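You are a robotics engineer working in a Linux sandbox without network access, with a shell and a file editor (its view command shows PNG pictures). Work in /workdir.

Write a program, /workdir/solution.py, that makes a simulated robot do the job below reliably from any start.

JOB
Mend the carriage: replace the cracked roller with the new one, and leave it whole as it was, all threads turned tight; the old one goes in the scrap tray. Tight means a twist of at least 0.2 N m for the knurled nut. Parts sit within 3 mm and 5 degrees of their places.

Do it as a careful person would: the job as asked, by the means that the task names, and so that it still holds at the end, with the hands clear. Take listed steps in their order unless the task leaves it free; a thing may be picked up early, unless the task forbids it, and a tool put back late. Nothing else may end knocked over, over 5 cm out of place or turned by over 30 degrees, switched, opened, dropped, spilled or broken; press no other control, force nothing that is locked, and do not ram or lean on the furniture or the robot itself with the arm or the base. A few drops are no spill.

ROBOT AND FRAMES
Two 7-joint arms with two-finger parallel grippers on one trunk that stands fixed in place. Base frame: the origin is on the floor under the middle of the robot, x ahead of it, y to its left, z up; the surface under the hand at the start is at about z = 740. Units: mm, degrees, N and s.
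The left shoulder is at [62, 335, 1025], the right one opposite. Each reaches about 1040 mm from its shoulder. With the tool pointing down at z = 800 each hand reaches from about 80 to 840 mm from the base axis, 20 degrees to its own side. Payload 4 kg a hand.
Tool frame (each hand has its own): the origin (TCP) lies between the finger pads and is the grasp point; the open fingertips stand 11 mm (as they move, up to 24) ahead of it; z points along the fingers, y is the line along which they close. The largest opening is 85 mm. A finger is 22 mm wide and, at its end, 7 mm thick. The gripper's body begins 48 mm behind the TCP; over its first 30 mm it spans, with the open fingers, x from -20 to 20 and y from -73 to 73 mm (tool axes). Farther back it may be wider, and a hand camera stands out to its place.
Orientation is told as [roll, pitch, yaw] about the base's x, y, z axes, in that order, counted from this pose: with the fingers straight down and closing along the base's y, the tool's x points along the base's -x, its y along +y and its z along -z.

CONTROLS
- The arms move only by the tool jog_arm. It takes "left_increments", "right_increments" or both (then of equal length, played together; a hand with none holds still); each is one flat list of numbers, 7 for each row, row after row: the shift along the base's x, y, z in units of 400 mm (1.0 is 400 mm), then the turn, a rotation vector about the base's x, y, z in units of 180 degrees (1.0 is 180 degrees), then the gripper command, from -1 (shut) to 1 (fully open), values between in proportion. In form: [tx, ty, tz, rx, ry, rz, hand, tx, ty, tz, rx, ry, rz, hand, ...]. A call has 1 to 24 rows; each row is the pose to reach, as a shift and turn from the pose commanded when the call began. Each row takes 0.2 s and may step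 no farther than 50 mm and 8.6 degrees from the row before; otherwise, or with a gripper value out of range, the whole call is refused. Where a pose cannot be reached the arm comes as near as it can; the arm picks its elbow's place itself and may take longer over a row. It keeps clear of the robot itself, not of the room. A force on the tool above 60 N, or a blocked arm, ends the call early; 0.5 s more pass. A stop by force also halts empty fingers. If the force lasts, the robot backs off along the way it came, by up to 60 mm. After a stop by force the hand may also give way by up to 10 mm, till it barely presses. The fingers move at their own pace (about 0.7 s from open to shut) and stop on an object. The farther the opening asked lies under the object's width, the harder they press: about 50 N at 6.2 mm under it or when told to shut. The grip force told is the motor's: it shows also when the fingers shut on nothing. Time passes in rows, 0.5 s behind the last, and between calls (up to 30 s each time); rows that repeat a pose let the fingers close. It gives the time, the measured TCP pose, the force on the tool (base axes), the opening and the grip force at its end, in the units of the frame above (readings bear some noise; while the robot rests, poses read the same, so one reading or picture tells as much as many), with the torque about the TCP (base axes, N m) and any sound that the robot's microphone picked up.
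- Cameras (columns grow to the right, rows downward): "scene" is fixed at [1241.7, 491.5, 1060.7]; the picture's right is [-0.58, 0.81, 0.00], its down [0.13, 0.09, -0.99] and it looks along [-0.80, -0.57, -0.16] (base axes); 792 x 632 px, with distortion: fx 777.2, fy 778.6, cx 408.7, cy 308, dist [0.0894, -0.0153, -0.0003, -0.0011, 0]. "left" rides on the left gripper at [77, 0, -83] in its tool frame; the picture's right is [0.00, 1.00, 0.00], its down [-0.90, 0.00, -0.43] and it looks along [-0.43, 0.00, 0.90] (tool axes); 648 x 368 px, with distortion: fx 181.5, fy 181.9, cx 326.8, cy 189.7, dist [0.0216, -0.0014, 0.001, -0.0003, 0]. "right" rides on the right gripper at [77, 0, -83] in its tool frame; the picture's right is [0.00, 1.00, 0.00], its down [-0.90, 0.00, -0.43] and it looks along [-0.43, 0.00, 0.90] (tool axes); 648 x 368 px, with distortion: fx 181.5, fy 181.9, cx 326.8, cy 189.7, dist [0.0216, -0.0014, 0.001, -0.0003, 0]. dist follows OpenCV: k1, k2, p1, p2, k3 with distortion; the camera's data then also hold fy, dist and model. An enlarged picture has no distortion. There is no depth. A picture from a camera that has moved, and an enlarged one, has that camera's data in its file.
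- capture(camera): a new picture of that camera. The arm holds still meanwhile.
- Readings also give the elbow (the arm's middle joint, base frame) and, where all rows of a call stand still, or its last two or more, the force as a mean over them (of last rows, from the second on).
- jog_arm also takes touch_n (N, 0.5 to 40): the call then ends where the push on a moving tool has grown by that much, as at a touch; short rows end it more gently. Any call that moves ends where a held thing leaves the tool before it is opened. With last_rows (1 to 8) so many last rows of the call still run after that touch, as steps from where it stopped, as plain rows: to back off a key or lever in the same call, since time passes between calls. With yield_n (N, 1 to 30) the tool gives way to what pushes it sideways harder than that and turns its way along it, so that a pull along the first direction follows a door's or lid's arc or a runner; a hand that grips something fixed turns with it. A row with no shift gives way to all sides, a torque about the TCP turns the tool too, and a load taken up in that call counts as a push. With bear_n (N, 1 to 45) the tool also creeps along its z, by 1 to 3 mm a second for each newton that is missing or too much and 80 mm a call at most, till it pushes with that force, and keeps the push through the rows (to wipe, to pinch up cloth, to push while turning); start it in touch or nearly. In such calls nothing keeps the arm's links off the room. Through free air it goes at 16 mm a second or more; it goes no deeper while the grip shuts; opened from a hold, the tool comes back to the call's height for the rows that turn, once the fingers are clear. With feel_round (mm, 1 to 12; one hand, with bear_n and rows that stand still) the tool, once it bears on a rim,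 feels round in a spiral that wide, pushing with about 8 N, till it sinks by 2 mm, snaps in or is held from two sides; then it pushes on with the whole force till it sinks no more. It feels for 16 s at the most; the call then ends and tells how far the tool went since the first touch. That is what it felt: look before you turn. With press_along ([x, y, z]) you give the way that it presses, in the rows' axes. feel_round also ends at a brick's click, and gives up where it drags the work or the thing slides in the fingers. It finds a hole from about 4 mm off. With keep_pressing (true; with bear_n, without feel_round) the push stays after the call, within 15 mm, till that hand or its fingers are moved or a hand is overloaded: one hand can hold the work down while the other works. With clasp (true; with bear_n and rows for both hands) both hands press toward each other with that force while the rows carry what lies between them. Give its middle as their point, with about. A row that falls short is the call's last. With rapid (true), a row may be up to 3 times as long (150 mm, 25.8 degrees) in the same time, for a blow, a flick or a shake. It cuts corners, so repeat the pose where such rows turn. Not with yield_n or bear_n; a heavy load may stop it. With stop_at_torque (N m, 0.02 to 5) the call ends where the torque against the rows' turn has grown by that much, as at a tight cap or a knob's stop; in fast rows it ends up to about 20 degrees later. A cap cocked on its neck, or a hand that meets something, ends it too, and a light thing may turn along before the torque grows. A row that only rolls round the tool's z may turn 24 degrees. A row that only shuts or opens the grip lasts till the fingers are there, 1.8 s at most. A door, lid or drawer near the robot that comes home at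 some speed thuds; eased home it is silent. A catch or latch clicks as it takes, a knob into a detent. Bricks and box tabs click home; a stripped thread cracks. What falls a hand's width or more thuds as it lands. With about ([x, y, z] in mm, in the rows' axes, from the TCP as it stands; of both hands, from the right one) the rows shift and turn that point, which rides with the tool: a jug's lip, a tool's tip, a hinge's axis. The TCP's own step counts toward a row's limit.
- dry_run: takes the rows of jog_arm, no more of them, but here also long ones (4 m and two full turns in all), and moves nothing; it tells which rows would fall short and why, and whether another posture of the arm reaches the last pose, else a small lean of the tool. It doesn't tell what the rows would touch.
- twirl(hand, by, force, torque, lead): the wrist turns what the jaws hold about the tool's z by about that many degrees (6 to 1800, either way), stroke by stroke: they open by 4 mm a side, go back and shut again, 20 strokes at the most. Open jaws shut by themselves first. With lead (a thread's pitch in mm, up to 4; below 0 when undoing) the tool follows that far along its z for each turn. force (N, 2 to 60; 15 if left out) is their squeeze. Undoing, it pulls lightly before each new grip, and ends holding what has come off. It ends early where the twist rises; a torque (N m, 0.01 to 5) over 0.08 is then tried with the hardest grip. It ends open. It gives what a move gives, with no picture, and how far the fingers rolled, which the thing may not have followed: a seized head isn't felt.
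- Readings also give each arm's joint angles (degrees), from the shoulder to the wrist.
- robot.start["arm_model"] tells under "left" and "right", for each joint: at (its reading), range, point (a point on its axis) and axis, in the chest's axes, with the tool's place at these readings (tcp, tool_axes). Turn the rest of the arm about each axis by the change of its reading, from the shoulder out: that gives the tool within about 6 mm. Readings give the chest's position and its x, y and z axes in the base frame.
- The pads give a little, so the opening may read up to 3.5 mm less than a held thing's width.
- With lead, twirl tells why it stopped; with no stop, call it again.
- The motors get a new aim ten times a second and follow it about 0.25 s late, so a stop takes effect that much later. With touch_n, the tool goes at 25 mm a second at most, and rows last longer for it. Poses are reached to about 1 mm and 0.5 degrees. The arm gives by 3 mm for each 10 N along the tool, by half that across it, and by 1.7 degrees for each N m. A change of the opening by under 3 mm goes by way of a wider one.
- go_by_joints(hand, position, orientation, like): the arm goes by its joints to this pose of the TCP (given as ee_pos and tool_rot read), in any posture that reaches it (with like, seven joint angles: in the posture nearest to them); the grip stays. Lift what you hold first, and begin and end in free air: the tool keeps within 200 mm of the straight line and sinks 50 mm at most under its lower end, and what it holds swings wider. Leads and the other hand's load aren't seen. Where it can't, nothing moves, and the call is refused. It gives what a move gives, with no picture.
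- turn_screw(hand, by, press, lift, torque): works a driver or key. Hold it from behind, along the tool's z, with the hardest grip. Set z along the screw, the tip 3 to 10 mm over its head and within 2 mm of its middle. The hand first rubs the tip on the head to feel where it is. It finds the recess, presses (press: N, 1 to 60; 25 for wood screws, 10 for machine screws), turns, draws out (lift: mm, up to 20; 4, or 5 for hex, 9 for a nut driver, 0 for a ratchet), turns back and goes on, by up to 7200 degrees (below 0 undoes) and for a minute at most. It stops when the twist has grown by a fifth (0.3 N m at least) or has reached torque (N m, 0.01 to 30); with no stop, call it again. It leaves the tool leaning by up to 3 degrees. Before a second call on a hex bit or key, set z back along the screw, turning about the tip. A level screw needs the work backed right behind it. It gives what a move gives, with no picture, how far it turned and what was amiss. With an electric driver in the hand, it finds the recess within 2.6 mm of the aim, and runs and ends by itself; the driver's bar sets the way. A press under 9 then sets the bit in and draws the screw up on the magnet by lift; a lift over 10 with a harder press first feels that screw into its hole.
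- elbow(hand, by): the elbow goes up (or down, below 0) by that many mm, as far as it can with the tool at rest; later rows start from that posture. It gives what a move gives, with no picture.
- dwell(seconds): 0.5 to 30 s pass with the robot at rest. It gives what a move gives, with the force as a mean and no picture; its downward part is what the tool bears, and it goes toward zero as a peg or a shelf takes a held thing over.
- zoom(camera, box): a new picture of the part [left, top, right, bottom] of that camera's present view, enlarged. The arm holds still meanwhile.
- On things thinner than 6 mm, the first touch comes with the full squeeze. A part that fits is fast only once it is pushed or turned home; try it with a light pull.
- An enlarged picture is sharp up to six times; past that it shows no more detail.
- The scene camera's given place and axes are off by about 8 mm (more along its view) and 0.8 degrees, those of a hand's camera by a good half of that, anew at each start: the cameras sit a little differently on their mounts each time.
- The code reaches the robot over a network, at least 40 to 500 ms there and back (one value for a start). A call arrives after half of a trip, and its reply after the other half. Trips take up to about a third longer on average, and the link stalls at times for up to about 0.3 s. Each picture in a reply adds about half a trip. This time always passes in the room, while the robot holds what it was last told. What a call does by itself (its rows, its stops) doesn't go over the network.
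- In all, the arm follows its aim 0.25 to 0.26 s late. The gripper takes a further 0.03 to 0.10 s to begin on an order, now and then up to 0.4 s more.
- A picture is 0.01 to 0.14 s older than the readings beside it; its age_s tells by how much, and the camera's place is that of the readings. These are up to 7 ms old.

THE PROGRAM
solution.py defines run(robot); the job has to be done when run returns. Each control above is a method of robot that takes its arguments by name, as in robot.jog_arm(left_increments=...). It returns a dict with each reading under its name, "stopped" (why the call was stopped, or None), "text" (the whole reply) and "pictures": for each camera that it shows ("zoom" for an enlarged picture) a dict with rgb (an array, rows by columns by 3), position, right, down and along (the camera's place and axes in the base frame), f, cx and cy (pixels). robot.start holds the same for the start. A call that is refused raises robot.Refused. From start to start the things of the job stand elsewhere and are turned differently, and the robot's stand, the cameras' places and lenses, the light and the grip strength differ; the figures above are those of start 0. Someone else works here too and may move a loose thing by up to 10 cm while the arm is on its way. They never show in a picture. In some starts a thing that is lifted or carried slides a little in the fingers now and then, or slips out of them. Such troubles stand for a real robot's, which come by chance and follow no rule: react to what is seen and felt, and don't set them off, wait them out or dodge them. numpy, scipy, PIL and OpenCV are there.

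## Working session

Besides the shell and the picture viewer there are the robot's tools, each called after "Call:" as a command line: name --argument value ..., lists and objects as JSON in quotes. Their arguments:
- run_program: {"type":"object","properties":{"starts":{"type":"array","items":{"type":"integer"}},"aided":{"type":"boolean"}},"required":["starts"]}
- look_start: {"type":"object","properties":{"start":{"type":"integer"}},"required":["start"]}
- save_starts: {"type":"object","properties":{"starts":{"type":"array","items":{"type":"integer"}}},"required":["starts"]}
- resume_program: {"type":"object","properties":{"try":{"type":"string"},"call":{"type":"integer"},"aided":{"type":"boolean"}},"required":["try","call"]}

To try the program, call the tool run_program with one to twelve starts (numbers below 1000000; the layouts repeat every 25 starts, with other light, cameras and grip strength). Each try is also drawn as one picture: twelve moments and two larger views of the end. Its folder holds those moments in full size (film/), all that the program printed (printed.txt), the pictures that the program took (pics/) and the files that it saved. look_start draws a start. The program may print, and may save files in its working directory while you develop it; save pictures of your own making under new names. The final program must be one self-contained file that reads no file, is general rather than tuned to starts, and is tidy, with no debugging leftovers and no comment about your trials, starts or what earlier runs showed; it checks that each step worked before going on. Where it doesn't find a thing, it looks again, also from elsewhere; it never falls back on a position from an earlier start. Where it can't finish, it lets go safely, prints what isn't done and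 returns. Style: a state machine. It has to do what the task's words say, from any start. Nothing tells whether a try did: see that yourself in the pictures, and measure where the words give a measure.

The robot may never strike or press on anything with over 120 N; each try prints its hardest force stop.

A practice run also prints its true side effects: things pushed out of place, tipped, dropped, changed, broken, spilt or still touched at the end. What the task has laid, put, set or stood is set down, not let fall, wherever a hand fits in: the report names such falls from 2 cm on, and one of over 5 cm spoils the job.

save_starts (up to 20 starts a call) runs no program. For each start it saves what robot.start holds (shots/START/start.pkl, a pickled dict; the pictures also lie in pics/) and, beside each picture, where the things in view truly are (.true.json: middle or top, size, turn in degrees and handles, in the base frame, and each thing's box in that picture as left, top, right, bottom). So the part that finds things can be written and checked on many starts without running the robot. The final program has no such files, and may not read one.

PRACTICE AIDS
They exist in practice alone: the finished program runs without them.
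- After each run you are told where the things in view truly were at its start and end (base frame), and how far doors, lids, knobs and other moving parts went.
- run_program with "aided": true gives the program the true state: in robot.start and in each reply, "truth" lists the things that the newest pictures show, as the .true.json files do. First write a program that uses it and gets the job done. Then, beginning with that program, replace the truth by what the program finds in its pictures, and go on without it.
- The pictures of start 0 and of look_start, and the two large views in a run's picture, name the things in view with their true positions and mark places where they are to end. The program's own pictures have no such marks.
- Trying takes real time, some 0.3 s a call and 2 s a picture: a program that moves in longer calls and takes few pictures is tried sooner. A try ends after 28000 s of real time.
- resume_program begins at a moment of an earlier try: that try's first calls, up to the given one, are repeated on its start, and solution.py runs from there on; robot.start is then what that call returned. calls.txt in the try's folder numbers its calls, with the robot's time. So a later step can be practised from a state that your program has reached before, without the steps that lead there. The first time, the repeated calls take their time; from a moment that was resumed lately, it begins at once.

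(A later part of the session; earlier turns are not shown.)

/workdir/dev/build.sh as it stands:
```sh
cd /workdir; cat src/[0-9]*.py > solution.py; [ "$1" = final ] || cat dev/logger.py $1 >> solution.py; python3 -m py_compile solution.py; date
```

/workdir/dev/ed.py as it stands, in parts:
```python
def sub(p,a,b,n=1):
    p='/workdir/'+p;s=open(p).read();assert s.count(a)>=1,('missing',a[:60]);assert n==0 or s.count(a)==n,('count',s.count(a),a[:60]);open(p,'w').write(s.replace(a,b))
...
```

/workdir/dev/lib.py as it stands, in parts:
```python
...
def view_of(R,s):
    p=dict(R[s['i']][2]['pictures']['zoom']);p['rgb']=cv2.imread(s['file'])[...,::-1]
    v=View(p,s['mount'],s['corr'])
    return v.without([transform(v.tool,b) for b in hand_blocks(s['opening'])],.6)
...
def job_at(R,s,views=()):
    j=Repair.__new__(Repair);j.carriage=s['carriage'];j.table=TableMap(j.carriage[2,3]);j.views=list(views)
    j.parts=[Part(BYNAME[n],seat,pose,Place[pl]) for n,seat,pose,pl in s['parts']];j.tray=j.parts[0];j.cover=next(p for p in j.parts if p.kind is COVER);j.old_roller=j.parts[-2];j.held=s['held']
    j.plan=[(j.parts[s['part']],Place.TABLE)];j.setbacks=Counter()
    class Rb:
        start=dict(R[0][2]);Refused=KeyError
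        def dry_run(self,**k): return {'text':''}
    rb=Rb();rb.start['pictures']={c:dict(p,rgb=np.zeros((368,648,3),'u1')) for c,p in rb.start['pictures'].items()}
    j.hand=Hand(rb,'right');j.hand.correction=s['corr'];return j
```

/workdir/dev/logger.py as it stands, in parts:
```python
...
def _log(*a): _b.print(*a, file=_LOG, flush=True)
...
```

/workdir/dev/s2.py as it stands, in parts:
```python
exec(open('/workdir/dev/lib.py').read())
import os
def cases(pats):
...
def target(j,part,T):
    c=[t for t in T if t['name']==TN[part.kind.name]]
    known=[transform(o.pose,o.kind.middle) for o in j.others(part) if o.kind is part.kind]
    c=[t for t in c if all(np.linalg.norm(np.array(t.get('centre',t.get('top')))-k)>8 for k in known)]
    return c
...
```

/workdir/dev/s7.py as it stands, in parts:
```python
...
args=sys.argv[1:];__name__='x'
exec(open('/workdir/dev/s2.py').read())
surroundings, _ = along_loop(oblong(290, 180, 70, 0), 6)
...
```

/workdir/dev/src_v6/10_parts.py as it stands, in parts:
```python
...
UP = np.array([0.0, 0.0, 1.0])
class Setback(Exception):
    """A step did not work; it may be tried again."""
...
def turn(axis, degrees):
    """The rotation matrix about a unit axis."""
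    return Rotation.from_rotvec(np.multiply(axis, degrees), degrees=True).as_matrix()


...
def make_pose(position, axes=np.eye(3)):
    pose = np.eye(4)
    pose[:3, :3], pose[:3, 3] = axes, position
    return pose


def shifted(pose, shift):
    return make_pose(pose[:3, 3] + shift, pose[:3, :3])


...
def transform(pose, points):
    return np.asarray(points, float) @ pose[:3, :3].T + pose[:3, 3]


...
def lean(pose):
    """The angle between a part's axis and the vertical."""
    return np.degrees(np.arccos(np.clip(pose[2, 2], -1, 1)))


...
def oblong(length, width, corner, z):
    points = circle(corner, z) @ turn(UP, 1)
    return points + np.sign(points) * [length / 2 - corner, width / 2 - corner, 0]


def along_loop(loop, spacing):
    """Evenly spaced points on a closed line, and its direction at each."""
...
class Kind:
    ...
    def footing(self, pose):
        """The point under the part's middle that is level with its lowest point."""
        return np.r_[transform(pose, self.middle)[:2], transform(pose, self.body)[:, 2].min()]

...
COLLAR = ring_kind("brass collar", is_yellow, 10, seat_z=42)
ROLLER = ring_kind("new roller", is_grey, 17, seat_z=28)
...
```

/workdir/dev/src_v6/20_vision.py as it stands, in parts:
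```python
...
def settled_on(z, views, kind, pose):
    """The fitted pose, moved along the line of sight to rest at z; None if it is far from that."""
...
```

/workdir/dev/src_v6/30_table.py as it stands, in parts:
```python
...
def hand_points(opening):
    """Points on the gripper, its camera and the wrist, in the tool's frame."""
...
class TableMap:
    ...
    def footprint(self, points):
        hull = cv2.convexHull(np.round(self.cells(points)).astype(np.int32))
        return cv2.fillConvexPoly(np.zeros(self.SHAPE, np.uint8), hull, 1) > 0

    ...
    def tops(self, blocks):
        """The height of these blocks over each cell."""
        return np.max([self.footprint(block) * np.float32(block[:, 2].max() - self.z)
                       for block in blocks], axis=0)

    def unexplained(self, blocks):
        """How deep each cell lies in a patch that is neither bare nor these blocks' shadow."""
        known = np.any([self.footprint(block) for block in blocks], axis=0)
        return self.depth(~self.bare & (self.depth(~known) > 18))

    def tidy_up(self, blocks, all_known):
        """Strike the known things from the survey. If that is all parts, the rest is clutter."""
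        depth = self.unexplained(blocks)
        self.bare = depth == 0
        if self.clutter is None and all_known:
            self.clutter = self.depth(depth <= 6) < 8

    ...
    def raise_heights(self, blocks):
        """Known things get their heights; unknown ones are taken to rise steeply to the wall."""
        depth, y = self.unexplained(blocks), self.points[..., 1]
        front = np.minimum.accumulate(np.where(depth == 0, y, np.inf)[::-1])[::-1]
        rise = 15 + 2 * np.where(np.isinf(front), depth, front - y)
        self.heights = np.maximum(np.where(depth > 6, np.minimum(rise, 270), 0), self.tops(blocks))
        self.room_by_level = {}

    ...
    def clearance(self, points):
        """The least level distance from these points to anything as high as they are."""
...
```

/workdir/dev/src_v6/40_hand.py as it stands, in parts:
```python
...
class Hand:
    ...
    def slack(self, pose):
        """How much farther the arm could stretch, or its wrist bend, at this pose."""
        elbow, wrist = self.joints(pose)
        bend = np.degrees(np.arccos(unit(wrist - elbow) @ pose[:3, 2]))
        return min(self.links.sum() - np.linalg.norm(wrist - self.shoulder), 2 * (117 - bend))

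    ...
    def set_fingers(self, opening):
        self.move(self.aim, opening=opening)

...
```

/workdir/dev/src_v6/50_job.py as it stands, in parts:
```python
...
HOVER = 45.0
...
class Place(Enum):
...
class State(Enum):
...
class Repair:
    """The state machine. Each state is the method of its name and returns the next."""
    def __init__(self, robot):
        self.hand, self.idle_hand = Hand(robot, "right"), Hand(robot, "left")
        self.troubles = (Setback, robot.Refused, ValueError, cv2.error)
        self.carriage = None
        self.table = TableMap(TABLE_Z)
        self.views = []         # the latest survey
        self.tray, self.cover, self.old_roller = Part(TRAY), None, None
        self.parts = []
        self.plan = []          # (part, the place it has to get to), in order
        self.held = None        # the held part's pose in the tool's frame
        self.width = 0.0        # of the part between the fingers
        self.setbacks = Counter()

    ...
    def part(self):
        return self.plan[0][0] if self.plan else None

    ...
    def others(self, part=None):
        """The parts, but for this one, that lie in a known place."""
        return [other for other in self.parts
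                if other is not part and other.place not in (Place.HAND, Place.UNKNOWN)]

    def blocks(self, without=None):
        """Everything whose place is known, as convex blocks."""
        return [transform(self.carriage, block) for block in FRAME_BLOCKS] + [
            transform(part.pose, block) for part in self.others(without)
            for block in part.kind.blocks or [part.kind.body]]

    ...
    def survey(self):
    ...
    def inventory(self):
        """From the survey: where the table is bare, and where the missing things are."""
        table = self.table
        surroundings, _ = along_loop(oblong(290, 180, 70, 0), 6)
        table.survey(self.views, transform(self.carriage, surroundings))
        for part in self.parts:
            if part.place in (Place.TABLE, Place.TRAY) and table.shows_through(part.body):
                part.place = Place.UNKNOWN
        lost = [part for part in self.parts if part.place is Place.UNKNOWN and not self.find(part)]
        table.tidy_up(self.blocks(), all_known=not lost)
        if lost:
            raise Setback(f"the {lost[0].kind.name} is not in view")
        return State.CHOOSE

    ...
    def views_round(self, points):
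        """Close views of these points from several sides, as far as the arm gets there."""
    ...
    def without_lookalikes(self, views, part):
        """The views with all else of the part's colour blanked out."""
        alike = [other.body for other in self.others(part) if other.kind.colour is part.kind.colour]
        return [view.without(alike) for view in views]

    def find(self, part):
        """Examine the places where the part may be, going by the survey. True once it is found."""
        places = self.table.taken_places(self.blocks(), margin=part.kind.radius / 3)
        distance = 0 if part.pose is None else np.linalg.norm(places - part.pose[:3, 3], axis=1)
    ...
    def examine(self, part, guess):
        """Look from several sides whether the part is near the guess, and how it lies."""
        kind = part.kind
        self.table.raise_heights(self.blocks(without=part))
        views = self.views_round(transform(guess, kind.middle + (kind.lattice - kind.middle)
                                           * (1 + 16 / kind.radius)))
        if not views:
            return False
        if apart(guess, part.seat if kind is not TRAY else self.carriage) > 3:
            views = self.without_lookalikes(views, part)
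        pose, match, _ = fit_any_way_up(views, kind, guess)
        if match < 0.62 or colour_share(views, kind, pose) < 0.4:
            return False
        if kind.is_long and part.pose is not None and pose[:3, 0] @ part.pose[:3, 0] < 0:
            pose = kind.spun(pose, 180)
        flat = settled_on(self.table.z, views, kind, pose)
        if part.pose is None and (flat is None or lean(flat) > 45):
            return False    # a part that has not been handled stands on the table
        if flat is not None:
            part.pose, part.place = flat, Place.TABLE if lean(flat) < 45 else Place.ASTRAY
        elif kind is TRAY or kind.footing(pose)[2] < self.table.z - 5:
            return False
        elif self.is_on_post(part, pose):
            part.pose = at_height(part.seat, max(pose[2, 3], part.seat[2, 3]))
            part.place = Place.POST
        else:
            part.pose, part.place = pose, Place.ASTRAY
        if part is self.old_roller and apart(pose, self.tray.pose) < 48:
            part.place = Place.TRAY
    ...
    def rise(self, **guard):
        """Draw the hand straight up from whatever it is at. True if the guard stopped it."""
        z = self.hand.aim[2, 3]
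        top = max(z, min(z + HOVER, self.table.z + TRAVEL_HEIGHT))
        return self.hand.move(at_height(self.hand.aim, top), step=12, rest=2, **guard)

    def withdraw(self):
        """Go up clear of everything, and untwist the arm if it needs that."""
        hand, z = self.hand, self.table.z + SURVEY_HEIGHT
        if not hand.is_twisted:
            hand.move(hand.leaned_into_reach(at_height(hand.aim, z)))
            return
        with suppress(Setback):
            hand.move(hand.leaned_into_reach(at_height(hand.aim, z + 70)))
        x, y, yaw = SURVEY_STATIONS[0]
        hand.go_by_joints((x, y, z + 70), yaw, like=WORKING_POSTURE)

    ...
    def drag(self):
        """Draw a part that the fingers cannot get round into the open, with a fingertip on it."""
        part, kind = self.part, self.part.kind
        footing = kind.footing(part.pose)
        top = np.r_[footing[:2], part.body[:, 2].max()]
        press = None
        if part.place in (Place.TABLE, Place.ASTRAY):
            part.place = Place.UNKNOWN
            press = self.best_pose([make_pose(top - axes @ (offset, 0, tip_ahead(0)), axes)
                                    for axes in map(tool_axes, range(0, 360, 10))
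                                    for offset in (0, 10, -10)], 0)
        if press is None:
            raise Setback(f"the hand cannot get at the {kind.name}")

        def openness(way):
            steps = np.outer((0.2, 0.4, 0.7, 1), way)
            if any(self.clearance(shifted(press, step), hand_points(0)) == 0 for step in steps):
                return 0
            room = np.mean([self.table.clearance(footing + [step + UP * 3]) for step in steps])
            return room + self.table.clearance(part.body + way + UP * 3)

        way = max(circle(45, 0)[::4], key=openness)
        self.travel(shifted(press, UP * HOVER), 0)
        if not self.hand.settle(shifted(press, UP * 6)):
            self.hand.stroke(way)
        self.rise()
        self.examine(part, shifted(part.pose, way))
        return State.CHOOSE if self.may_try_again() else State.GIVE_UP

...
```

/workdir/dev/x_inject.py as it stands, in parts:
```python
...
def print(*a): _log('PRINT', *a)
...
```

View /tmp/a.png

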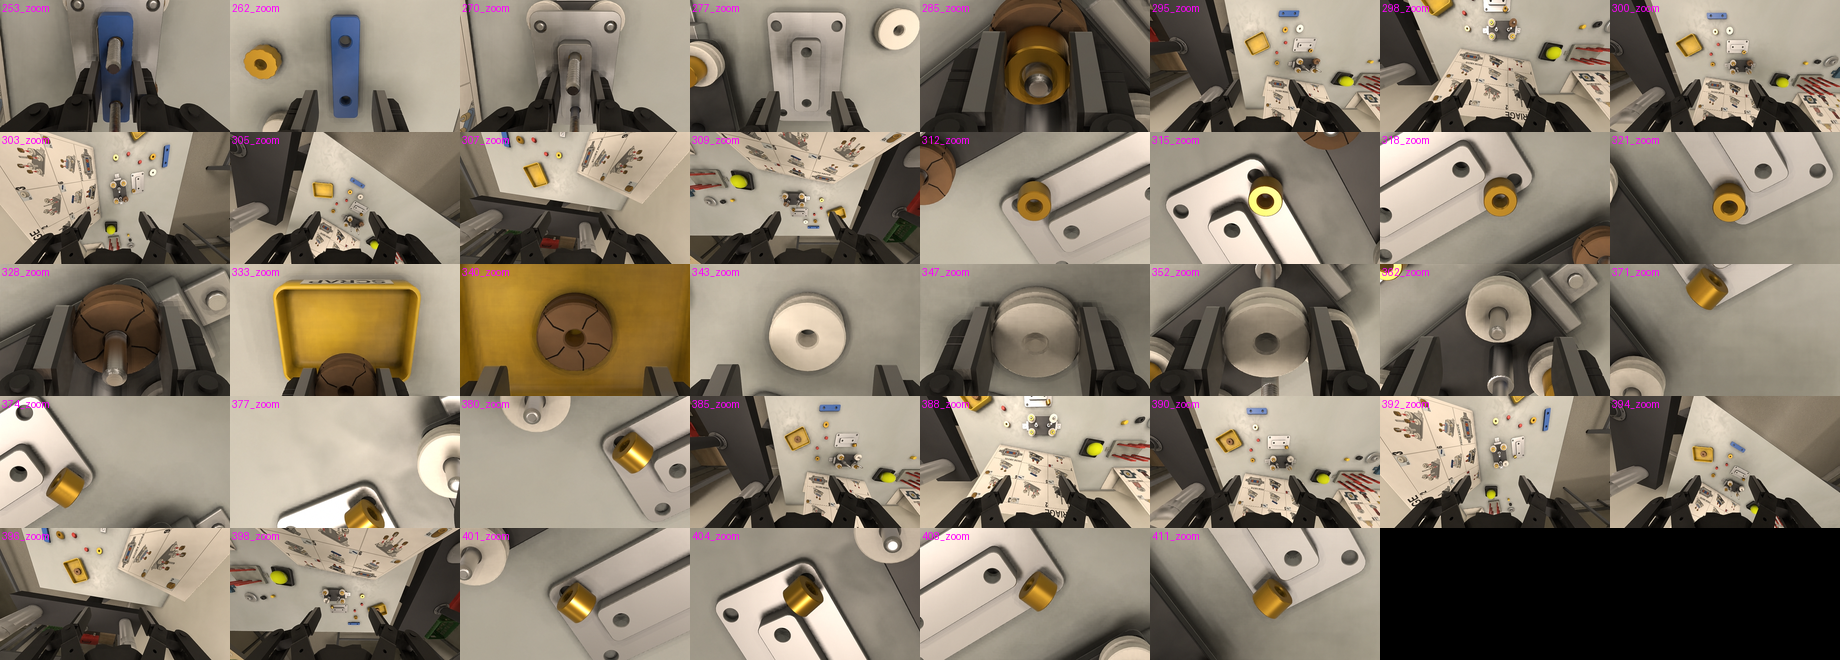

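```bash
cd /workdir && python3 - <<'EOF'
exec(open('dev/ed.py').read())
V='src/20_vision.py';T='src/30_table.py';J='src/50_job.py'
sub(T,'''    def unexplained(self''','''    def plate_at(self, point, blocks):
        """The thickness of a thin plate among these blocks that lies at this point, else zero."""
        top = self.tops(blocks)[self.footprint([point])].max(initial=0)
        return top if top < 8 else 0.0

    def unexplained(self''')
sub(J,'''        kind = part.kind
        self.table.raise_heights(self.blocks(without=part))
        views = self.views_round(''','''        kind, blocks = part.kind, self.blocks(without=part)
        self.table.raise_heights(blocks)
        views = self.views_round(''')
sub(J,'''        flat = settled_on(self.table.z, views, kind, pose)
        if part.pose is None and (flat is None or lean(flat) > 45):
            return False    # a part that has not been handled stands on the table
        if flat is not None:
            part.pose, part.place = flat, Place.TABLE if lean(flat) < 45 else Place.ASTRAY
''','''        plate = self.table.plate_at(kind.footing(pose), blocks)
        flat = settled_on(self.table.z + plate, views, kind, pose)
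        upright = flat is not None and lean(flat) < 45
        if part.pose is None and not upright:
            return False    # a part that has not been handled stands upright
        if flat is not None:
            part.pose, part.place = flat, Place.TABLE if upright and not plate else Place.ASTRAY
''')
sub(J,'''            if any(self.clearance(shifted(press, step), hand_points(0)) == 0 for step in steps):
                return 0
''','''            if self.hand.slack(shifted(press, way + UP * HOVER)) < 0 or any(
                    self.clearance(shifted(press, step), hand_points(0)) == 0 for step in steps):
                return 0
''')
sub(J,'''        self.rise()
        if hand.is_twisted:
''','''        with suppress(Setback):
            self.rise()
        if hand.is_twisted:
''')
EOF
cat dev/x_inject.py; cat dev/drops.py | head -40
```

```text
# ---- experiment: let go of parts at random moments of a carry, to practise the recovery
_print = print
def print(*a): _log('PRINT', *a)
class _Inject(Repair):
    chance = 0.5
    def __init__(self, robot):
        Repair.__init__(self, robot); self.seen = set(); self.dropped = None
        self.rng = np.random.default_rng(int(abs(robot.start['right_ee_pos'][0]) * 10) + 1)
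    def carry(self, goal):
        hand = self.hand
        key = (self.part, self.goal)
        if self.held is None or key in self.seen or self.dropped is self.part: return Repair.carry(self, goal)
        self.seen.add(key)
        if self.rng.random() > self.chance: return Repair.carry(self, goal)
        def move(*goals, step, **k):
            del hand.move
            rows = [r for a, b in zip((hand.aim, *goals), goals) if not np.allclose(a, b) for r in poses_between(a, b, step)]
            k = self.rng.integers(len(rows)); rows = (rows + rows[-1:] * 3)[:k + 3]
            while len(rows) > 22: hand.jog(hand.steps_to(rows[:14])); rows = rows[14:]
            inc = np.array(hand.increments(hand.steps_to(rows))['right_increments']).reshape(-1, 7)
            inc[-3:, 6] = (self.width + 10) / 42.5 - 1
            hand.reply = hand.robot.jog_arm(right_increments=inc.ravel().tolist()); hand.aim = hand.pose if hand.reply['stopped'] else rows[-1]
            hand.asked_opening = self.width + 10
            self.dropped = self.part; self.t0 = hand.reply['clock']; self.setbacks[self.part] = 0; self.depth = len(self.plan); self.told = False
            _log('DROP', self.part.kind.name, self.goal.name, 'from', (rows[-3] @ self.held)[:3, 3] - self.carriage[:3, 3])
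            raise Setback('injected')
        hand.move = move
        Repair.carry(self, goal)
    def mine(self, part):
        known = [transform(p.pose, p.kind.middle) for p in self.others(part) if p is not self.tray]
        ts = [t for _, _, r in _REC[-14:][::-1] for t in r.get('truth', []) if t['name'] == _NAME.get(part.kind.name, part.kind.name)]
        return next((t for t in ts if min(np.linalg.norm(t['centre'] - q) for q in known) > 8), None)
    def look_round(self):
        Repair.look_round(self)
        if self.dropped and not self.told:
            self.told = True; t = self.mine(self.dropped)
            _log('LAND', self.dropped.kind.name, *((t['centre'] - self.carriage[:3, 3], 'tilt', t['tilt']) if t else ('unseen',)))
    def choose(self):
        state = Repair.choose(self)
        if self.dropped and len(self.plan) < self.depth:
            _log('SAVED', self.dropped.kind.name, 'setbacks', self.setbacks[self.dropped], 'took %.0f' % (self.hand.reply['clock'] - self.t0)); self.setbacks[self.dropped] = 0; self.dropped = None
        return state
    def may_try_again(self):
        ok = Repair.may_try_again(self); part = self.part
        self.blind = getattr(self, 'blind', 0) + 1 if _REC and any(p.place is Place.UNKNOWN for p in self.parts) and self.dropped else 0
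        if self.dropped and self.held is None and (self.setbacks[part] > 8 or self.blind > 3):
            part = next((p for p in self.parts if p.place is Place.UNKNOWN), part)
            _log('LOST', part.kind.name); _print('lost', part.kind.name); self.dropped = None; self.blind = 0
            if part.kind.is_long: return False
            gone = [part] + [p for p, g in self.plan if p.kind is COLLAR and part.kind is ROLLER]
            self.parts.remove(part); self.plan = [e for e in self.plan if e[0] not in gone]
            return bool(self.plan)
        return ok
    def inspect(self):
        return Repair.inspect(self) if self.old_roller in self.parts else State.END
_CLS[0] = _Inject
import sys,glob,re
for d in sorted(glob.glob(f'/workdir/runs/{sys.argv[1]}_*'),key=lambda d:int(d.split('start')[-1])):
    out=[];print('==',d.split('/')[-1])
    for n,l in enumerate(open(d+'/log.txt'),1):
        l=re.sub(r'\.\d*','',re.sub(r' +',' ',l.strip())).replace('[ ','[').replace(' ]',']')
        if l.startswith('DROP'): out.append([f'L{n} '+re.sub('(thread|knurled|belt|brass) ','',l[5:]),False,{}])
        elif not out:
            if l.startswith('PRINT'): print('  ',l[:90])
        elif l.startswith('LAND'): out[-1][0]+=' -> '+(l[l.index('['):] if '[' in l else 'unseen')
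        elif l.startswith('SAVED'): out[-1][0]+=' OK '+l.split('took')[1];out[-1][1]=True
        elif l.startswith('LOST'): out[-1][0]+=' '+l
        elif l.startswith('PRINT') and 'injected' not in l and 'Not done' not in l and 'mended' not in l: k=l[6:75];out[-1][2][k]=out[-1][2].get(k,0)+1
        elif l.startswith('Traceback'): out[-1][0]+=' CRASH'
    easy=0
    for t,ok,p in out:
        if ok and not p and 'tilt 0' in t: easy+=1;continue
        print(' ',t,p or '')
    print('  easy',easy)
```

```bash
cd /workdir && cat > dev/x_plate.py <<'EOF'


# ---- experiment: let go of small parts just over the parked cover's plate
class _Plate(Repair):
    def __init__(self, robot):
        Repair.__init__(self, robot); self.seen = set()
        self.rng = np.random.default_rng(int(abs(robot.start['right_ee_pos'][0]) * 10) + 1)
    def carry(self, goal):
        key = (self.part, self.goal)
        if self.cover.place is not Place.TABLE or key in self.seen or (self.goal is Place.TABLE and self.part.kind is not COLLAR): return Repair.carry(self, goal)
        self.seen.add(key)
        r = self.rng
        spot = transform(self.cover.pose, (r.uniform(-55, 55), r.choice([-1, 1]) * r.uniform(24, 33), 4))
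        load = self.hand.aim @ self.held
        Repair.carry(self, shifted(self.hand.aim, spot + UP * 20 - load[:3, 3]))
        self.hand.set_fingers(self.width + 10)
        _log('DROP', self.part.kind.name)
        raise Setback('injected')
    def choose(self):
        if self.seen and self.cover.place is Place.SEAT: return State.INSPECT
        return Repair.choose(self)
_CLS[0] = _Plate
EOF
sh dev/build.sh final && python3 dev/names.py && sh dev/build.sh dev/x_plate.py
```

```text
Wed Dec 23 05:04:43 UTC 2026
unused globals ['run']
unknown attrs ['Refused', 'dry_run', 'elbow', 'fun', 'integers', 'jog_arm', 'start', 'value', 'x', 'zoom']
unused methods [] unread attrs set()
long lines []
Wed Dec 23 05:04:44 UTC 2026
```

Call:
run_program --starts '[303,300,306,305]' --aided true

```text
start 303: the program ran to its end; ended at 1208 s after 611 calls; force stops 0; side effects: none; picture: runs/030_start303/film.png
truly, at the start (base frame, mm): roller middle [600.0, 83.0, 747.0], turned 38.0 degrees; brass collar middle [718.0, -80.0, 789.0], turned -180.0 degrees; roller middle [622.0, -80.0, 775.0], turned -180.0 degrees; brass collar middle [622.0, -80.0, 789.0], turned -180.0 degrees; roller middle [718.0, -134.0, 775.0], turned -180.0 degrees; brass collar middle [718.0, -134.0, 789.0], turned -180.0 degrees; roller middle [622.0, -134.0, 775.0], turned -180.0 degrees; brass collar middle [622.0, -134.0, 789.0], turned -180.0 degrees; carriage cover middle [670.0, -107.0, 804.0], turned -180.0 degrees; belt clamp middle [670.0, -107.0, 817.0], turned -180.0 degrees; knurled nut middle [697.0, -107.0, 830.0], turned -180.0 degrees; thread cap middle [697.0, -107.0, 852.0], turned -180.0 degrees; knurled nut middle [643.0, -107.0, 830.0],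 turned -180.0 degrees; thread cap middle [643.0, -107.0, 852.0], turned -180.0 degrees; cracked roller middle [718.0, -80.0, 775.0], turned -180.0 degrees; scrap tray top [386.0, 11.0, 744.0], turned -155.0 degrees
truly, at the end (base frame, mm): roller middle [718.0, -80.0, 775.0], turned 177.0 degrees; brass collar middle [718.0, -79.0, 789.0], turned -3.0 degrees; roller middle [622.0, -80.0, 775.0], turned -180.0 degrees; brass collar middle [622.0, -80.0, 789.0], turned -180.0 degrees; roller middle [718.0, -134.0, 775.0], turned -180.0 degrees; brass collar middle [718.0, -134.0, 789.0], turned -180.0 degrees; roller middle [622.0, -134.0, 775.0], turned -180.0 degrees; brass collar middle [622.0, -134.0, 789.0], turned -180.0 degrees; carriage cover middle [670.0, -106.0, 804.0], turned 180.0 degrees; belt clamp middle [489.0, -93.0, 745.0], turned 180.0 degrees; knurled nut middle [547.0, 138.0, 748.0], turned 60.0 degrees; thread cap middle [538.0, 18.0, 748.0], turned 180.0 degrees; knurled nut middle [502.0, -32.0, 748.0], turned 60.0 degrees; thread cap middle [528.0, 80.0, 748.0], turned 179.0 degrees; cracked roller middle [385.0, 11.0, 751.0], turned -125.0 degrees; scrap tray top [386.0, 11.0, 744.0], turned -155.0 degrees
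park: injected
scrap: injected
offer: injected
offer: injected
The carriage is mended; the cracked roller is in the scrap tray.

start 300: the program ran to its end; ended at 3823 s after 1798 calls; force stops 0; side effects: none; picture: runs/030_start300/film.png
truly, at the start (base frame, mm): roller middle [822.0, -137.0, 747.0], turned -26.0 degrees; brass collar middle [668.0, -80.0, 789.0], turned -180.0 degrees; roller middle [572.0, -80.0, 775.0], turned -180.0 degrees; brass collar middle [572.0, -80.0, 789.0], turned -180.0 degrees; roller middle [668.0, -134.0, 775.0], turned -180.0 degrees; brass collar middle [668.0, -134.0, 789.0], turned -180.0 degrees; roller middle [572.0, -134.0, 775.0], turned -180.0 degrees; brass collar middle [572.0, -134.0, 789.0], turned -180.0 degrees; carriage cover middle [620.0, -107.0, 804.0], turned -180.0 degrees; belt clamp middle [620.0, -107.0, 817.0], turned -180.0 degrees; knurled nut middle [647.0, -107.0, 830.0], turned -180.0 degrees; thread cap middle [647.0, -107.0, 852.0], turned -180.0 degrees; knurled nut middle [593.0, -107.0, 830.0], turned -180.0 degrees; thread cap middle [593.0, -107.0, 852.0], turned -180.0 degrees; cracked roller middle [668.0, -80.0, 775.0], turned -180.0 degrees; scrap tray top [432.0, 37.0, 744.0], turned -86.0 degrees
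truly, at the end (base frame, mm): roller middle [591.0, -22.0, 752.0], turned -25.0 degrees; brass collar middle [598.0, 78.0, 747.0], turned -174.0 degrees; roller middle [572.0, -80.0, 775.0], turned -180.0 degrees; brass collar middle [572.0, -80.0, 789.0], turned -180.0 degrees; roller middle [668.0, -134.0, 775.0], turned -180.0 degrees; brass collar middle [668.0, -134.0, 789.0], turned -180.0 degrees; roller middle [572.0, -134.0, 775.0], turned -180.0 degrees; brass collar middle [572.0, -134.0, 789.0], turned -180.0 degrees; carriage cover middle [619.0, 10.0, 748.0], turned 180.0 degrees; belt clamp middle [440.0, -136.0, 745.0], turned -180.0 degrees; knurled nut middle [518.0, 61.0, 748.0], turned 60.0 degrees; thread cap middle [572.0, 110.0, 748.0], turned -180.0 degrees; knurled nut middle [447.0, -71.0, 748.0], turned 60.0 degrees; thread cap middle [516.0, 113.0, 748.0], turned -171.0 degrees; cracked roller middle [431.0, 38.0, 751.0], turned -8.0 degrees; scrap tray top [432.0, 38.0, 744.0], turned -86.0 degrees
park: injected
scrap: injected
park: injected
inventory: the new roller is not in view
inventory: the new roller is not in view
inventory: the new roller is not in view
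inventory: the new roller is not in view
inventory: the new roller is not in view
inventory: the new roller is not in view
inventory: the new roller is not in view
inventory: the new roller is not in view
inventory: the new roller is not in view
inventory: the new roller is not in view
inventory: the new roller is not in view
inventory: the new roller is not in view
inventory: the new roller is not in view
inventory: the new roller is not in view
inventory: the new roller is not in view
Not done: the new roller is not found, to be put in the carriage.
Not done: the brass collar is on the table, to be put in the carriage.
Not done: the cover is on the table, to be put in the carriage.
Not done: the belt clamp is on the table, to be put in the carriage.
Not done: the knurled nut is on the table, to be put in the carriage.
Not done: the knurled nut is on the table, to be put in the carriage.
Not done: the thread cap is on the table, to be put in the carriage.
Not done: the thread cap is on the table, to be put in the carriage.

start 306: the program ran to its end; ended at 1426 s after 692 calls; force stops 0; side effects: none; picture: runs/030_start306/film.png
truly, at the start (base frame, mm): roller middle [787.0, 0.0, 747.0], turned -80.0 degrees; brass collar middle [718.0, -130.0, 789.0], turned -180.0 degrees; roller middle [622.0, -130.0, 775.0], turned -180.0 degrees; brass collar middle [622.0, -130.0, 789.0], turned -180.0 degrees; roller middle [718.0, -184.0, 775.0], turned -180.0 degrees; brass collar middle [718.0, -184.0, 789.0], turned -180.0 degrees; roller middle [622.0, -184.0, 775.0], turned -180.0 degrees; brass collar middle [622.0, -184.0, 789.0], turned -180.0 degrees; carriage cover middle [670.0, -157.0, 804.0], turned -180.0 degrees; belt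 clamp middle [670.0, -157.0, 817.0], turned -180.0 degrees; knurled nut middle [697.0, -157.0, 830.0], turned -180.0 degrees; thread cap middle [697.0, -157.0, 852.0], turned -180.0 degrees; knurled nut middle [643.0, -157.0, 830.0], turned -180.0 degrees; thread cap middle [643.0, -157.0, 852.0], turned -180.0 degrees; cracked roller middle [718.0, -130.0, 775.0], turned -180.0 degrees; scrap tray top [377.0, -158.0, 744.0], turned 170.0 degrees
truly, at the end (base frame, mm): roller middle [718.0, -130.0, 775.0], turned -78.0 degrees; brass collar middle [718.0, -130.0, 789.0], turned 87.0 degrees; roller middle [622.0, -130.0, 775.0], turned -180.0 degrees; brass collar middle [622.0, -130.0, 789.0], turned -180.0 degrees; roller middle [718.0, -184.0, 775.0], turned -180.0 degrees; brass collar middle [718.0, -184.0, 789.0], turned -180.0 degrees; roller middle [622.0, -184.0, 775.0], turned -180.0 degrees; brass collar middle [622.0, -184.0, 789.0], turned -180.0 degrees; carriage cover middle [670.0, -156.0, 804.0], turned -180.0 degrees; belt clamp middle [509.0, 48.0, 745.0], turned -180.0 degrees; knurled nut middle [626.0, 39.0, 748.0], turned 60.0 degrees; thread cap middle [558.0, -9.0, 748.0], turned -180.0 degrees; knurled nut middle [514.0, -52.0, 748.0], turned 60.0 degrees; thread cap middle [590.0, 75.0, 748.0], turned 180.0 degrees; cracked roller middle [377.0, -157.0, 751.0], turned 105.0 degrees; scrap tray top [377.0, -158.0, 744.0], turned 170.0 degrees
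park: injected
scrap: injected
park: injected
offer: injected
The carriage is mended; the cracked roller is in the scrap tray.

start 305: the program ran to its end; ended at 1359 s after 674 calls; force stops 0; side effects: none; picture: runs/030_start305/film.png
truly, at the start (base frame, mm): roller middle [620.0, 89.0, 747.0], turned -63.0 degrees; brass collar middle [668.0, -30.0, 789.0], turned 180.0 degrees; roller middle [572.0, -30.0, 775.0], turned -180.0 degrees; brass collar middle [572.0, -30.0, 789.0], turned 180.0 degrees; roller middle [668.0, -84.0, 775.0], turned -180.0 degrees; roller middle [572.0, -84.0, 775.0], turned -180.0 degrees; brass collar middle [572.0, -84.0, 789.0], turned 180.0 degrees; carriage cover middle [620.0, -57.0, 804.0], turned -180.0 degrees; belt clamp middle [620.0, -57.0, 817.0], turned -180.0 degrees; knurled nut middle [647.0, -57.0, 830.0], turned -180.0 degrees; thread cap middle [647.0, -57.0, 852.0], turned -180.0 degrees; knurled nut middle [593.0, -57.0, 830.0], turned 180.0 degrees; thread cap middle [593.0, -57.0, 852.0], turned -180.0 degrees; cracked roller middle [668.0, -30.0, 775.0], turned -180.0 degrees; scrap tray top [406.0, -47.0, 744.0], turned 166.0 degrees; leaflet middle [557.0, -294.0, 873.0], turned 166.0 degrees
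truly, at the end (base frame, mm): roller middle [668.0, -30.0, 775.0], turned 104.0 degrees; brass collar middle [668.0, -30.0, 789.0], turned -166.0 degrees; roller middle [572.0, -30.0, 775.0], turned -180.0 degrees; brass collar middle [572.0, -30.0, 789.0], turned 180.0 degrees; roller middle [668.0, -84.0, 775.0], turned -180.0 degrees; roller middle [572.0, -84.0, 775.0], turned -180.0 degrees; brass collar middle [572.0, -84.0, 789.0], turned 180.0 degrees; carriage cover middle [621.0, -57.0, 804.0], turned -180.0 degrees; belt clamp middle [366.0, 61.0, 745.0], turned -180.0 degrees; knurled nut middle [473.0, 202.0, 748.0], turned 61.0 degrees; thread cap middle [544.0, 142.0, 748.0], turned 180.0 degrees; knurled nut middle [428.0, 143.0, 748.0], turned 60.0 degrees; thread cap middle [489.0, 143.0, 748.0], turned -170.0 degrees; cracked roller middle [406.0, -47.0, 751.0], turned 113.0 degrees; scrap tray top [406.0, -47.0, 744.0], turned 166.0 degrees; scrap tray middle [406.0, -47.0, 755.0], turned 166.0 degrees
lift: stopped in row 7 (right hand): the held thing left the tool; the commanded pose is now the measured one
park: injected
scrap: injected
offer: injected
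offer: injected
The carriage is mended; the cracked roller is in the scrap tray.
```

```bash
cd /workdir; for s in 303 306 305; do echo == $s; grep -E "DROP|ANY|STATE drag" runs/030_start$s/log.txt | tail -n +3| cut -c1-150; done; echo == 300; grep -E "DROP|ANY|STATE drag" runs/030_start300/log.txt | cut -c1-150 | sed -n 3,22p
```

```text
== 303
DROP brass collar
    ANY4 cover [646.5   3.7 748.3] yaw -0.1 lean 0.2 moved [-1.5 -0.3  0.3] q 0.91 col 0.96 err [-0.5 -0.3  0.3] 180.0 0
    ANY4 brass collar [682.5 -27.3 751.9] yaw 0.0 lean 0.4 moved [-1.5  0.7  0.8] q 0.99 col 0.87 err [-0.5 -0.3 -0.1] -180.0 0
    ANY4 brass collar [487.2  41.3 747. ] yaw 10.0 lean 0.7 moved [ 1.2 -0.7  0.4] q 1.00 col 0.84 err [-0.8  0.3  0. ] -169.0 0
DROP cracked roller
    ANY4 cracked roller [686.9  32.8 751.7] yaw 0.0 lean 0.8 moved [-1.1  0.8  0.7] q 0.96 col 0.94 err [-0.1 -0.2 -0.3] -180.0 0
    ANY4 cracked roller [478.7 126.4 746.7] yaw 0.0 lean 0.6 moved [0.7 0.4 0.1] q 0.98 col 0.96 err [-0.3 -0.6 -0.3] 180.0 0
    ANY4 cracked roller [384.7  11.3 750.9] yaw 54.9 lean 0.4 moved [-0.8 -0.  -0.1] q 0.98 col 0.77 err [-0.3  0.3 -0.1] -125.0 0
DROP new roller
    ANY4 new roller [593.3  35.5 752. ] yaw 0.0 lean 2.2 moved [ 1.3 -4.5  5. ] q 0.99 col 1.00 err [-0.7 -0.5 -0. ] 37.0 0
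    ANY4 new roller [585.4  89.  746.5] yaw 0.0 lean 0.5 moved [-0.6  1.  -0.1] q 0.95 col 1.00 err [-0.6 -0.  -0.5] 37.0 0
DROP brass collar
    ANY4 brass collar [617.8  30.4 751.7] yaw 0.0 lean 0.4 moved [ 1.8 -1.6  0.7] q 0.99 col 0.93 err [-0.2 -0.6 -0.3] -165.0 0
    ANY4 brass collar [590.5  89.5 747. ] yaw 0.0 lean 0.7 moved [0.5 1.5 0.4] q 0.98 col 0.83 err [-0.5 -0.5 -0. ] -163.0 0
    ANY4 cracked roller [384.5  11.3 751. ] yaw 54.9 lean 1.2 moved [-0.2  0.1  0.4] q 0.97 col 0.77 err [-0.5  0.3 -0. ] -125.0 0
== 306
DROP brass collar
    ANY4 cover [669.8 -43.1 748. ] yaw 0.1 lean 0.2 moved [ 1.8  0.9 -0. ] q 0.91 col 0.95 err [-0.2  0.9 -0. ] -180.0 0
    ANY4 brass collar [642.9 -16.  751.9] yaw -0.0 lean 1.0 moved [-1.1 -0.   0.9] q 0.99 col 0.91 err [-0.1 -0.  -0.1] 177.0 0
    ANY4 brass collar [ 496.1 -112.3  746.6] yaw 0.0 lean 0.8 moved [ 0.1 -0.3  0. ] q 0.99 col 0.91 err [ 0.1  0.7 -0.4] 177.0 0
DROP cracked roller
    ANY4 cover [670.1 -43.2 748. ] yaw 0.1 lean 0.4 moved [2.1 0.8 0. ] q 0.88 col 0.92 err [0.1 0.8 0. ] -180.0 0
    ANY4 cracked roller [641.6 -74.6 751.5] yaw 0.0 lean 2.2 moved [1.6 1.4 0.5] q 0.95 col 0.94 err [-0.4  0.4 -0.5] 178.0 0
    ANY4 cracked roller [ 511.8 -179.   746.6] yaw 0.0 lean 0.7 moved [-0.2 -1.   0. ] q 0.97 col 0.95 err [-0.2 -0.  -0.4] 177.0 0
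    ANY4 cracked roller [ 376.9 -157.   751.1] yaw -70.5 lean 2.0 moved [0.3 0.1 0.1] q 0.98 col 0.83 err [-0.1  0.   0.1] 105.0 0
DROP new roller
    ANY4 cover [670.  -43.1 747.8] yaw 0.1 lean 0.4 moved [ 2.   0.9 -0.2] q 0.87 col 1.00 err [-0.   0.9 -0.2] -180.0 0
    ANY4 new roller [ 712.  -137.6  778.3] yaw 58.0 lean 85.7 moved [-0.  -5.6  3.3] q 0.25 col 1.00 err [-6.  46.4  3.3] -180.0 0
    ANY4 new roller [ 496.3 -115.2  754.8] yaw 13.8 lean 111.2 moved [ 0.3 -3.2 -5.8] q 0.28 col 0.51 err [-125.7   14.8  -20.2] -180.0 0
    ANY4 new roller [555.6  -8.  759.8] yaw -29.7 lean 88.0 moved [-0.4  4.  -3.2] q 0.22 col 0.62 err [-66.4 122.  -15.2] -180.0 0
    ANY4 new roller [717.  -70.6 751.5] yaw 0.2 lean 2.2 moved [-11.    1.4   0.5] q 0.95 col 1.00 err [-0.   0.4 -0.5] -78.0 0
    ANY4 new roller [ 511.6 -177.2  746.5] yaw 0.0 lean 0.4 moved [-0.4  0.8 -0.1] q 0.94 col 1.00 err [-0.4 -0.2 -0.5] -78.0 0
DROP brass collar
    ANY4 cover [670.  -43.  747.8] yaw 0.1 lean 0.4 moved [ 2.   1.  -0.2] q 0.89 col 0.97 err [-0.   1.  -0.2] -180.0 0
    ANY4 brass collar [631.5 -10.9 751.8] yaw 0.0 lean 1.4 moved [-0.5  1.1  0.8] q 0.98 col 0.91 err [ 0.5  0.1 -0.2] 177.0 0
    ANY4 brass collar [ 496.5 -112.6  746.9] yaw 0.1 lean 0.9 moved [ 0.5 -0.6  0.3] q 0.99 col 0.91 err [-0.5  0.4 -0.1] 177.0 0
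    ANY4 cracked roller [ 376.9 -156.9  750.9] yaw -70.5 lean 2.3 moved [-0.   0.   0.2] q 0.96 col 0.84 err [-0.1  0.1 -0.1] 105.0 0
== 305
    ANY4 brass collar [667.5 -30.4 789.1] yaw -0.0 lean 1.1 moved [-0.5 -0.3 -3.9] q 0.80 col 0.63 err [-0.5 -0.4  0.1] 177.0 0
DROP brass collar
    ANY4 cover [511.9  53.5 748.7] yaw 0.1 lean 0.0 moved [-0.1  1.5  0.6] q 0.90 col 0.96 err [-0.1  0.5  0.7] -180.0 0
    ANY4 brass collar [548.7  81.4 752.4] yaw 0.0 lean 0.9 moved [0.7 1.4 1.4] q 0.98 col 0.89 err [-0.3  0.4  0.4] 177.0 0
    ANY4 brass collar [635.3  25.4 747.6] yaw 60.0 lean 1.2 moved [ 1.3 -0.6  1. ] q 0.99 col 0.76 err [0.3 0.4 0.6] -123.0 0
DROP cracked roller
    ANY4 cover [511.9  53.3 748.7] yaw 0.1 lean 0.0 moved [-0.1  1.3  0.7] q 0.89 col 0.97 err [-0.1  0.3  0.7] -180.0 0
    ANY4 cracked roller [522.9  10.2 750.7] yaw 0.1 lean 11.4 moved [-1.1  2.2  3.7] q 0.94 col 0.92 err [-0.1  0.2  0.7] -173.0 12
    ANY4 cracked roller [360.1 130.2 747.3] yaw -0.0 lean 0.7 moved [0.1 0.2 0.7] q 0.98 col 0.92 err [0.1 0.2 0.3] -173.0 0
    ANY4 cracked roller [406.1 -47.  751.6] yaw -74.3 lean 1.3 moved [-0.3  0.1  0.6] q 0.99 col 0.85 err [ 0.1 -0.   0.6] 113.0 0
DROP new roller
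    ANY4 new roller [502.5  84.8 752.6] yaw -0.0 lean 3.0 moved [-1.5 -3.2  1.6] q 0.90 col 1.00 err [ 0.5 -0.2  0.6] -66.0 0
    ANY4 new roller [360.4 131.4 747.3] yaw -0.0 lean 0.6 moved [0.4 1.4 0.6] q 0.91 col 1.00 err [0.4 0.4 0.3] -66.0 0
DROP brass collar
    ANY4 cover [511.9  53.5 748.5] yaw 0.2 lean 0.1 moved [-0.1  1.5  0.5] q 0.90 col 0.95 err [-0.1  0.5  0.5] -180.0 0
    ANY4 brass collar [483.1  29.2 752.3] yaw 0.0 lean 1.2 moved [-0.9  1.2  1.3] q 0.97 col 0.87 err [0.1 0.2 0.3] -126.0 0
    ANY4 brass collar [622.8  42.8 747.7] yaw 50.0 lean 0.2 moved [ 0.8 -1.2  1.1] q 0.99 col 0.76 err [-0.2 -0.2  0.7] -76.0 0
    ANY4 cracked roller [406.2 -47.1 751.5] yaw -74.4 lean 2.1 moved [ 0.1 -0.1  0.9] q 0.99 col 0.85 err [ 0.2 -0.1  0.5] 113.0 0
== 300
DROP brass collar
    ANY4 cover [619.3  10.4 748.9] yaw -0.0 lean 0.3 moved [-0.7 -1.6  0.9] q 0.92 col 0.96 err [0.3 0.4 0.9] 180.0 0
    ANY4 brass collar [622.1  40.2 752.4] yaw 0.0 lean 0.7 moved [-1.9  0.2  1.4] q 0.99 col 0.90 err [0.1 0.2 0.4] 176.0 0
    ANY4 brass collar [597.8  77.7 747.7] yaw 10.0 lean 0.9 moved [-0.2 -0.3  1.1] q 0.99 col 0.90 err [-0.2 -0.3  0.7] -174.0 0
DROP cracked roller
    ANY4 cracked roller [620.3 -27.3 752.1] yaw -0.1 lean 15.9 moved [0.3 0.7 5.1] q 0.92 col 0.93 err [0.3 0.7 1.1] 178.0 16
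    ANY4 cracked roller [464.8 153.2 747.4] yaw 50.0 lean 0.5 moved [ 0.8 -0.8  0.8] q 0.97 col 0.94 err [-0.2  0.2  0.4] -132.0 0
    ANY4 cracked roller [431.3  38.6 751.6] yaw 174.3 lean 1.9 moved [-0.1  1.2  0.6] q 0.98 col 0.85 err [0.3 0.6 0.6] -8.0 0
DROP new roller
    ANY4 cover [619.3  10.4 748.8] yaw -0.0 lean 0.4 moved [-0.7 -1.6  0.8] q 0.90 col 1.00 err [0.3 0.4 0.8] 180.0 0
    ANY4 new roller [594.   75.8 753.3] yaw 113.3 lean 64.3 moved [-2.  -0.2 -7.3] q 0.23 col 0.53 err [ 3.  97.8  1.3] -25.0 0
    ANY4 new roller [ 536.5 -109.3  754.9] yaw 93.6 lean 116.7 moved [ -7.5  -1.3 -14.1] q 0.28 col 1.00 err [-35.5  24.7 -20.1] -180.0 0
    ANY4 new roller [580.6 105.  750.4] yaw 150.9 lean 94.0 moved [  8.6  -3.  -12.6] q 0.24 col 0.60 err [-10.4 127.   -1.6] -25.0 0
    ANY4 new roller [512.3 104.8 743.2] yaw 65.2 lean 89.1 moved [-7.7  0.8 -3.8] q 0.25 col 0.59 err [-78.7 126.8  -8.8] -25.0 0
    ANY4 new roller [567.3 102.6 743.7] yaw 59.4 lean 94.3 moved [-8.7  2.6 -3.3] q 0.24 col 0.59 err [-23.7 124.6  -8.3] -25.0 0
    ANY4 cover [619.3  10.5 748.7] yaw 0.0 lean 0.3 moved [-0.7 -1.5  0.7] q 0.88 col 1.00 err [0.3 0.5 0.7] 180.0 0
    ANY4 new roller [ 546.8 -106.4  764.3] yaw 89.6 lean 70.3 moved [ 6.8 -2.4 -4.7] q 0.29 col 1.00 err [-25.2 -26.4 -10.7] -180.0 0
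    ANY4 new roller [597.5  78.9 747.8] yaw -1.0 lean 8.9 moved [  1.5   2.9 -12.8] q 0.34 col 0.62 err [  6.5 100.9  -4.2] -25.0 0
    ANY4 new roller [580.4 105.1 749.5] yaw 152.8 lean 91.9 moved [  8.4  -2.9 -13.5] q 0.24 col 0.59 err [-10.6 127.1  -2.5] -25.0 0
    ANY4 new roller [664.1 -81.  767.9] yaw 61.8 lean 86.0 moved [ 0.1 -9.  -7.1] q 0.22 col 1.00 err [-3.9 53.  -7.1] -180.0 0
```

```bash
cd /workdir && python3 - <<'EOF'
exec(open('dev/ed.py').read())
J='src/50_job.py'
sub(J,'''        """The views with all else of the part's colour blanked out."""
        alike = [other.body for other in self.others(part) if other.kind.colour is part.kind.colour]
''','''        """The views with all else of the part's colour blanked out.

        For a second search the large things stay in view, as the part may lie on one.
        """
        alike = [other.body for other in self.others(part) if other.kind.colour is part.kind.colour
                 and not (self.second_search and other.kind.is_long)]
''')
sub(J,'''        table.tidy_up(self.blocks(), all_known=not lost)
''','''        table.tidy_up(self.blocks(), all_known=not lost)
        self.second_search = bool(lost) and not self.second_search
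''')
sub(J,'''        self.views = []         # the latest survey
''','''        self.views = []         # the latest survey
        self.second_search = False
''')
sub('dev/lib.py',"j.setbacks=Counter()","j.setbacks=Counter();j.second_search=False")
sub('dev/x_plate.py',"(self.goal is Place.TABLE and self.part.kind is not COLLAR): return","self.goal is not Place.SEAT: return")
sub('dev/x_plate.py',"        load = self","        spot = transform(self.cover.pose, (-28, -31, 4)) if self.part.kind is ROLLER else transform(self.tray.pose, (33, 10, 10))\n        load = self")
sub('dev/x_plate.py',"_CLS[0]","MOST_SETBACKS = 5\n_CLS[0]")
EOF
cat > dev/s8.py <<'EOF'
import sys
args=sys.argv[1:];__name__='x'
exec(open('/workdir/dev/s2.py').read())
surroundings, _ = along_loop(oblong(290, 180, 70, 0), 6);clut={}
for run,gi,R,s,g,T in cases(args):
    if gi>5: continue
    views=[view_of(R,dict(x,corr=s['corr'])) for x in g]
    j=job_at(R,s,views);j.table.survey(views,transform(j.carriage,surroundings));j.table.clutter=clut.get(run)
    for part in j.parts:
        if part.place is not Place.UNKNOWN: continue
        t=target(j,part,T)[0];c=np.array(t.get('centre',t.get('top')))
        if gi and part.kind is ROLLER:
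          for j.second_search in (False,True):
            d=[];j.examine=lambda p,gs: d.append(round(np.linalg.norm(gs[:2,3]-c[:2])))
            j.find(part);print(run,gi,j.second_search,d)
        part.pose=make_pose([c[0],c[1],j.table.z],turn(UP,t['yaw']));part.place=Place.TABLE
    if run not in clut: j.table.tidy_up(j.blocks(),True);clut[run]=j.table.clutter
EOF
python3 dev/s8.py 030
```

```text
030_start300 3 False [98, 98, 131, 145, 123]
030_start300 3 True [2, 19, 34, 70, 60]
030_start300 4 False [97, 98, 131, 88, 145]
030_start300 4 True [2, 19, 34, 70, 21]
030_start300 5 False [98, 97, 131, 123, 96]
030_start300 5 True [2, 19, 34, 70, 21]
030_start303 3 False [4, 726, 272, 442, 75, 63, 106, 115]
030_start303 3 True [2, 726, 272, 442, 56, 30, 75, 63]
030_start305 3 False [4, 63, 48, 69, 56]
030_start305 3 True [2, 63, 48, 22, 69]
030_start306 3 False [61, 225, 171, 11, 72]
030_start306 3 True [1, 24, 82, 37, 51]
```

```bash
cd /workdir && sh dev/build.sh final && python3 dev/names.py && sh dev/build.sh dev/x_plate.py
```

```text
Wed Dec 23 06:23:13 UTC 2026
unused globals ['run']
unknown attrs ['Refused', 'dry_run', 'elbow', 'fun', 'integers', 'jog_arm', 'start', 'value', 'x', 'zoom']
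unused methods [] unread attrs set()
long lines []
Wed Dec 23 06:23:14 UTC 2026
```

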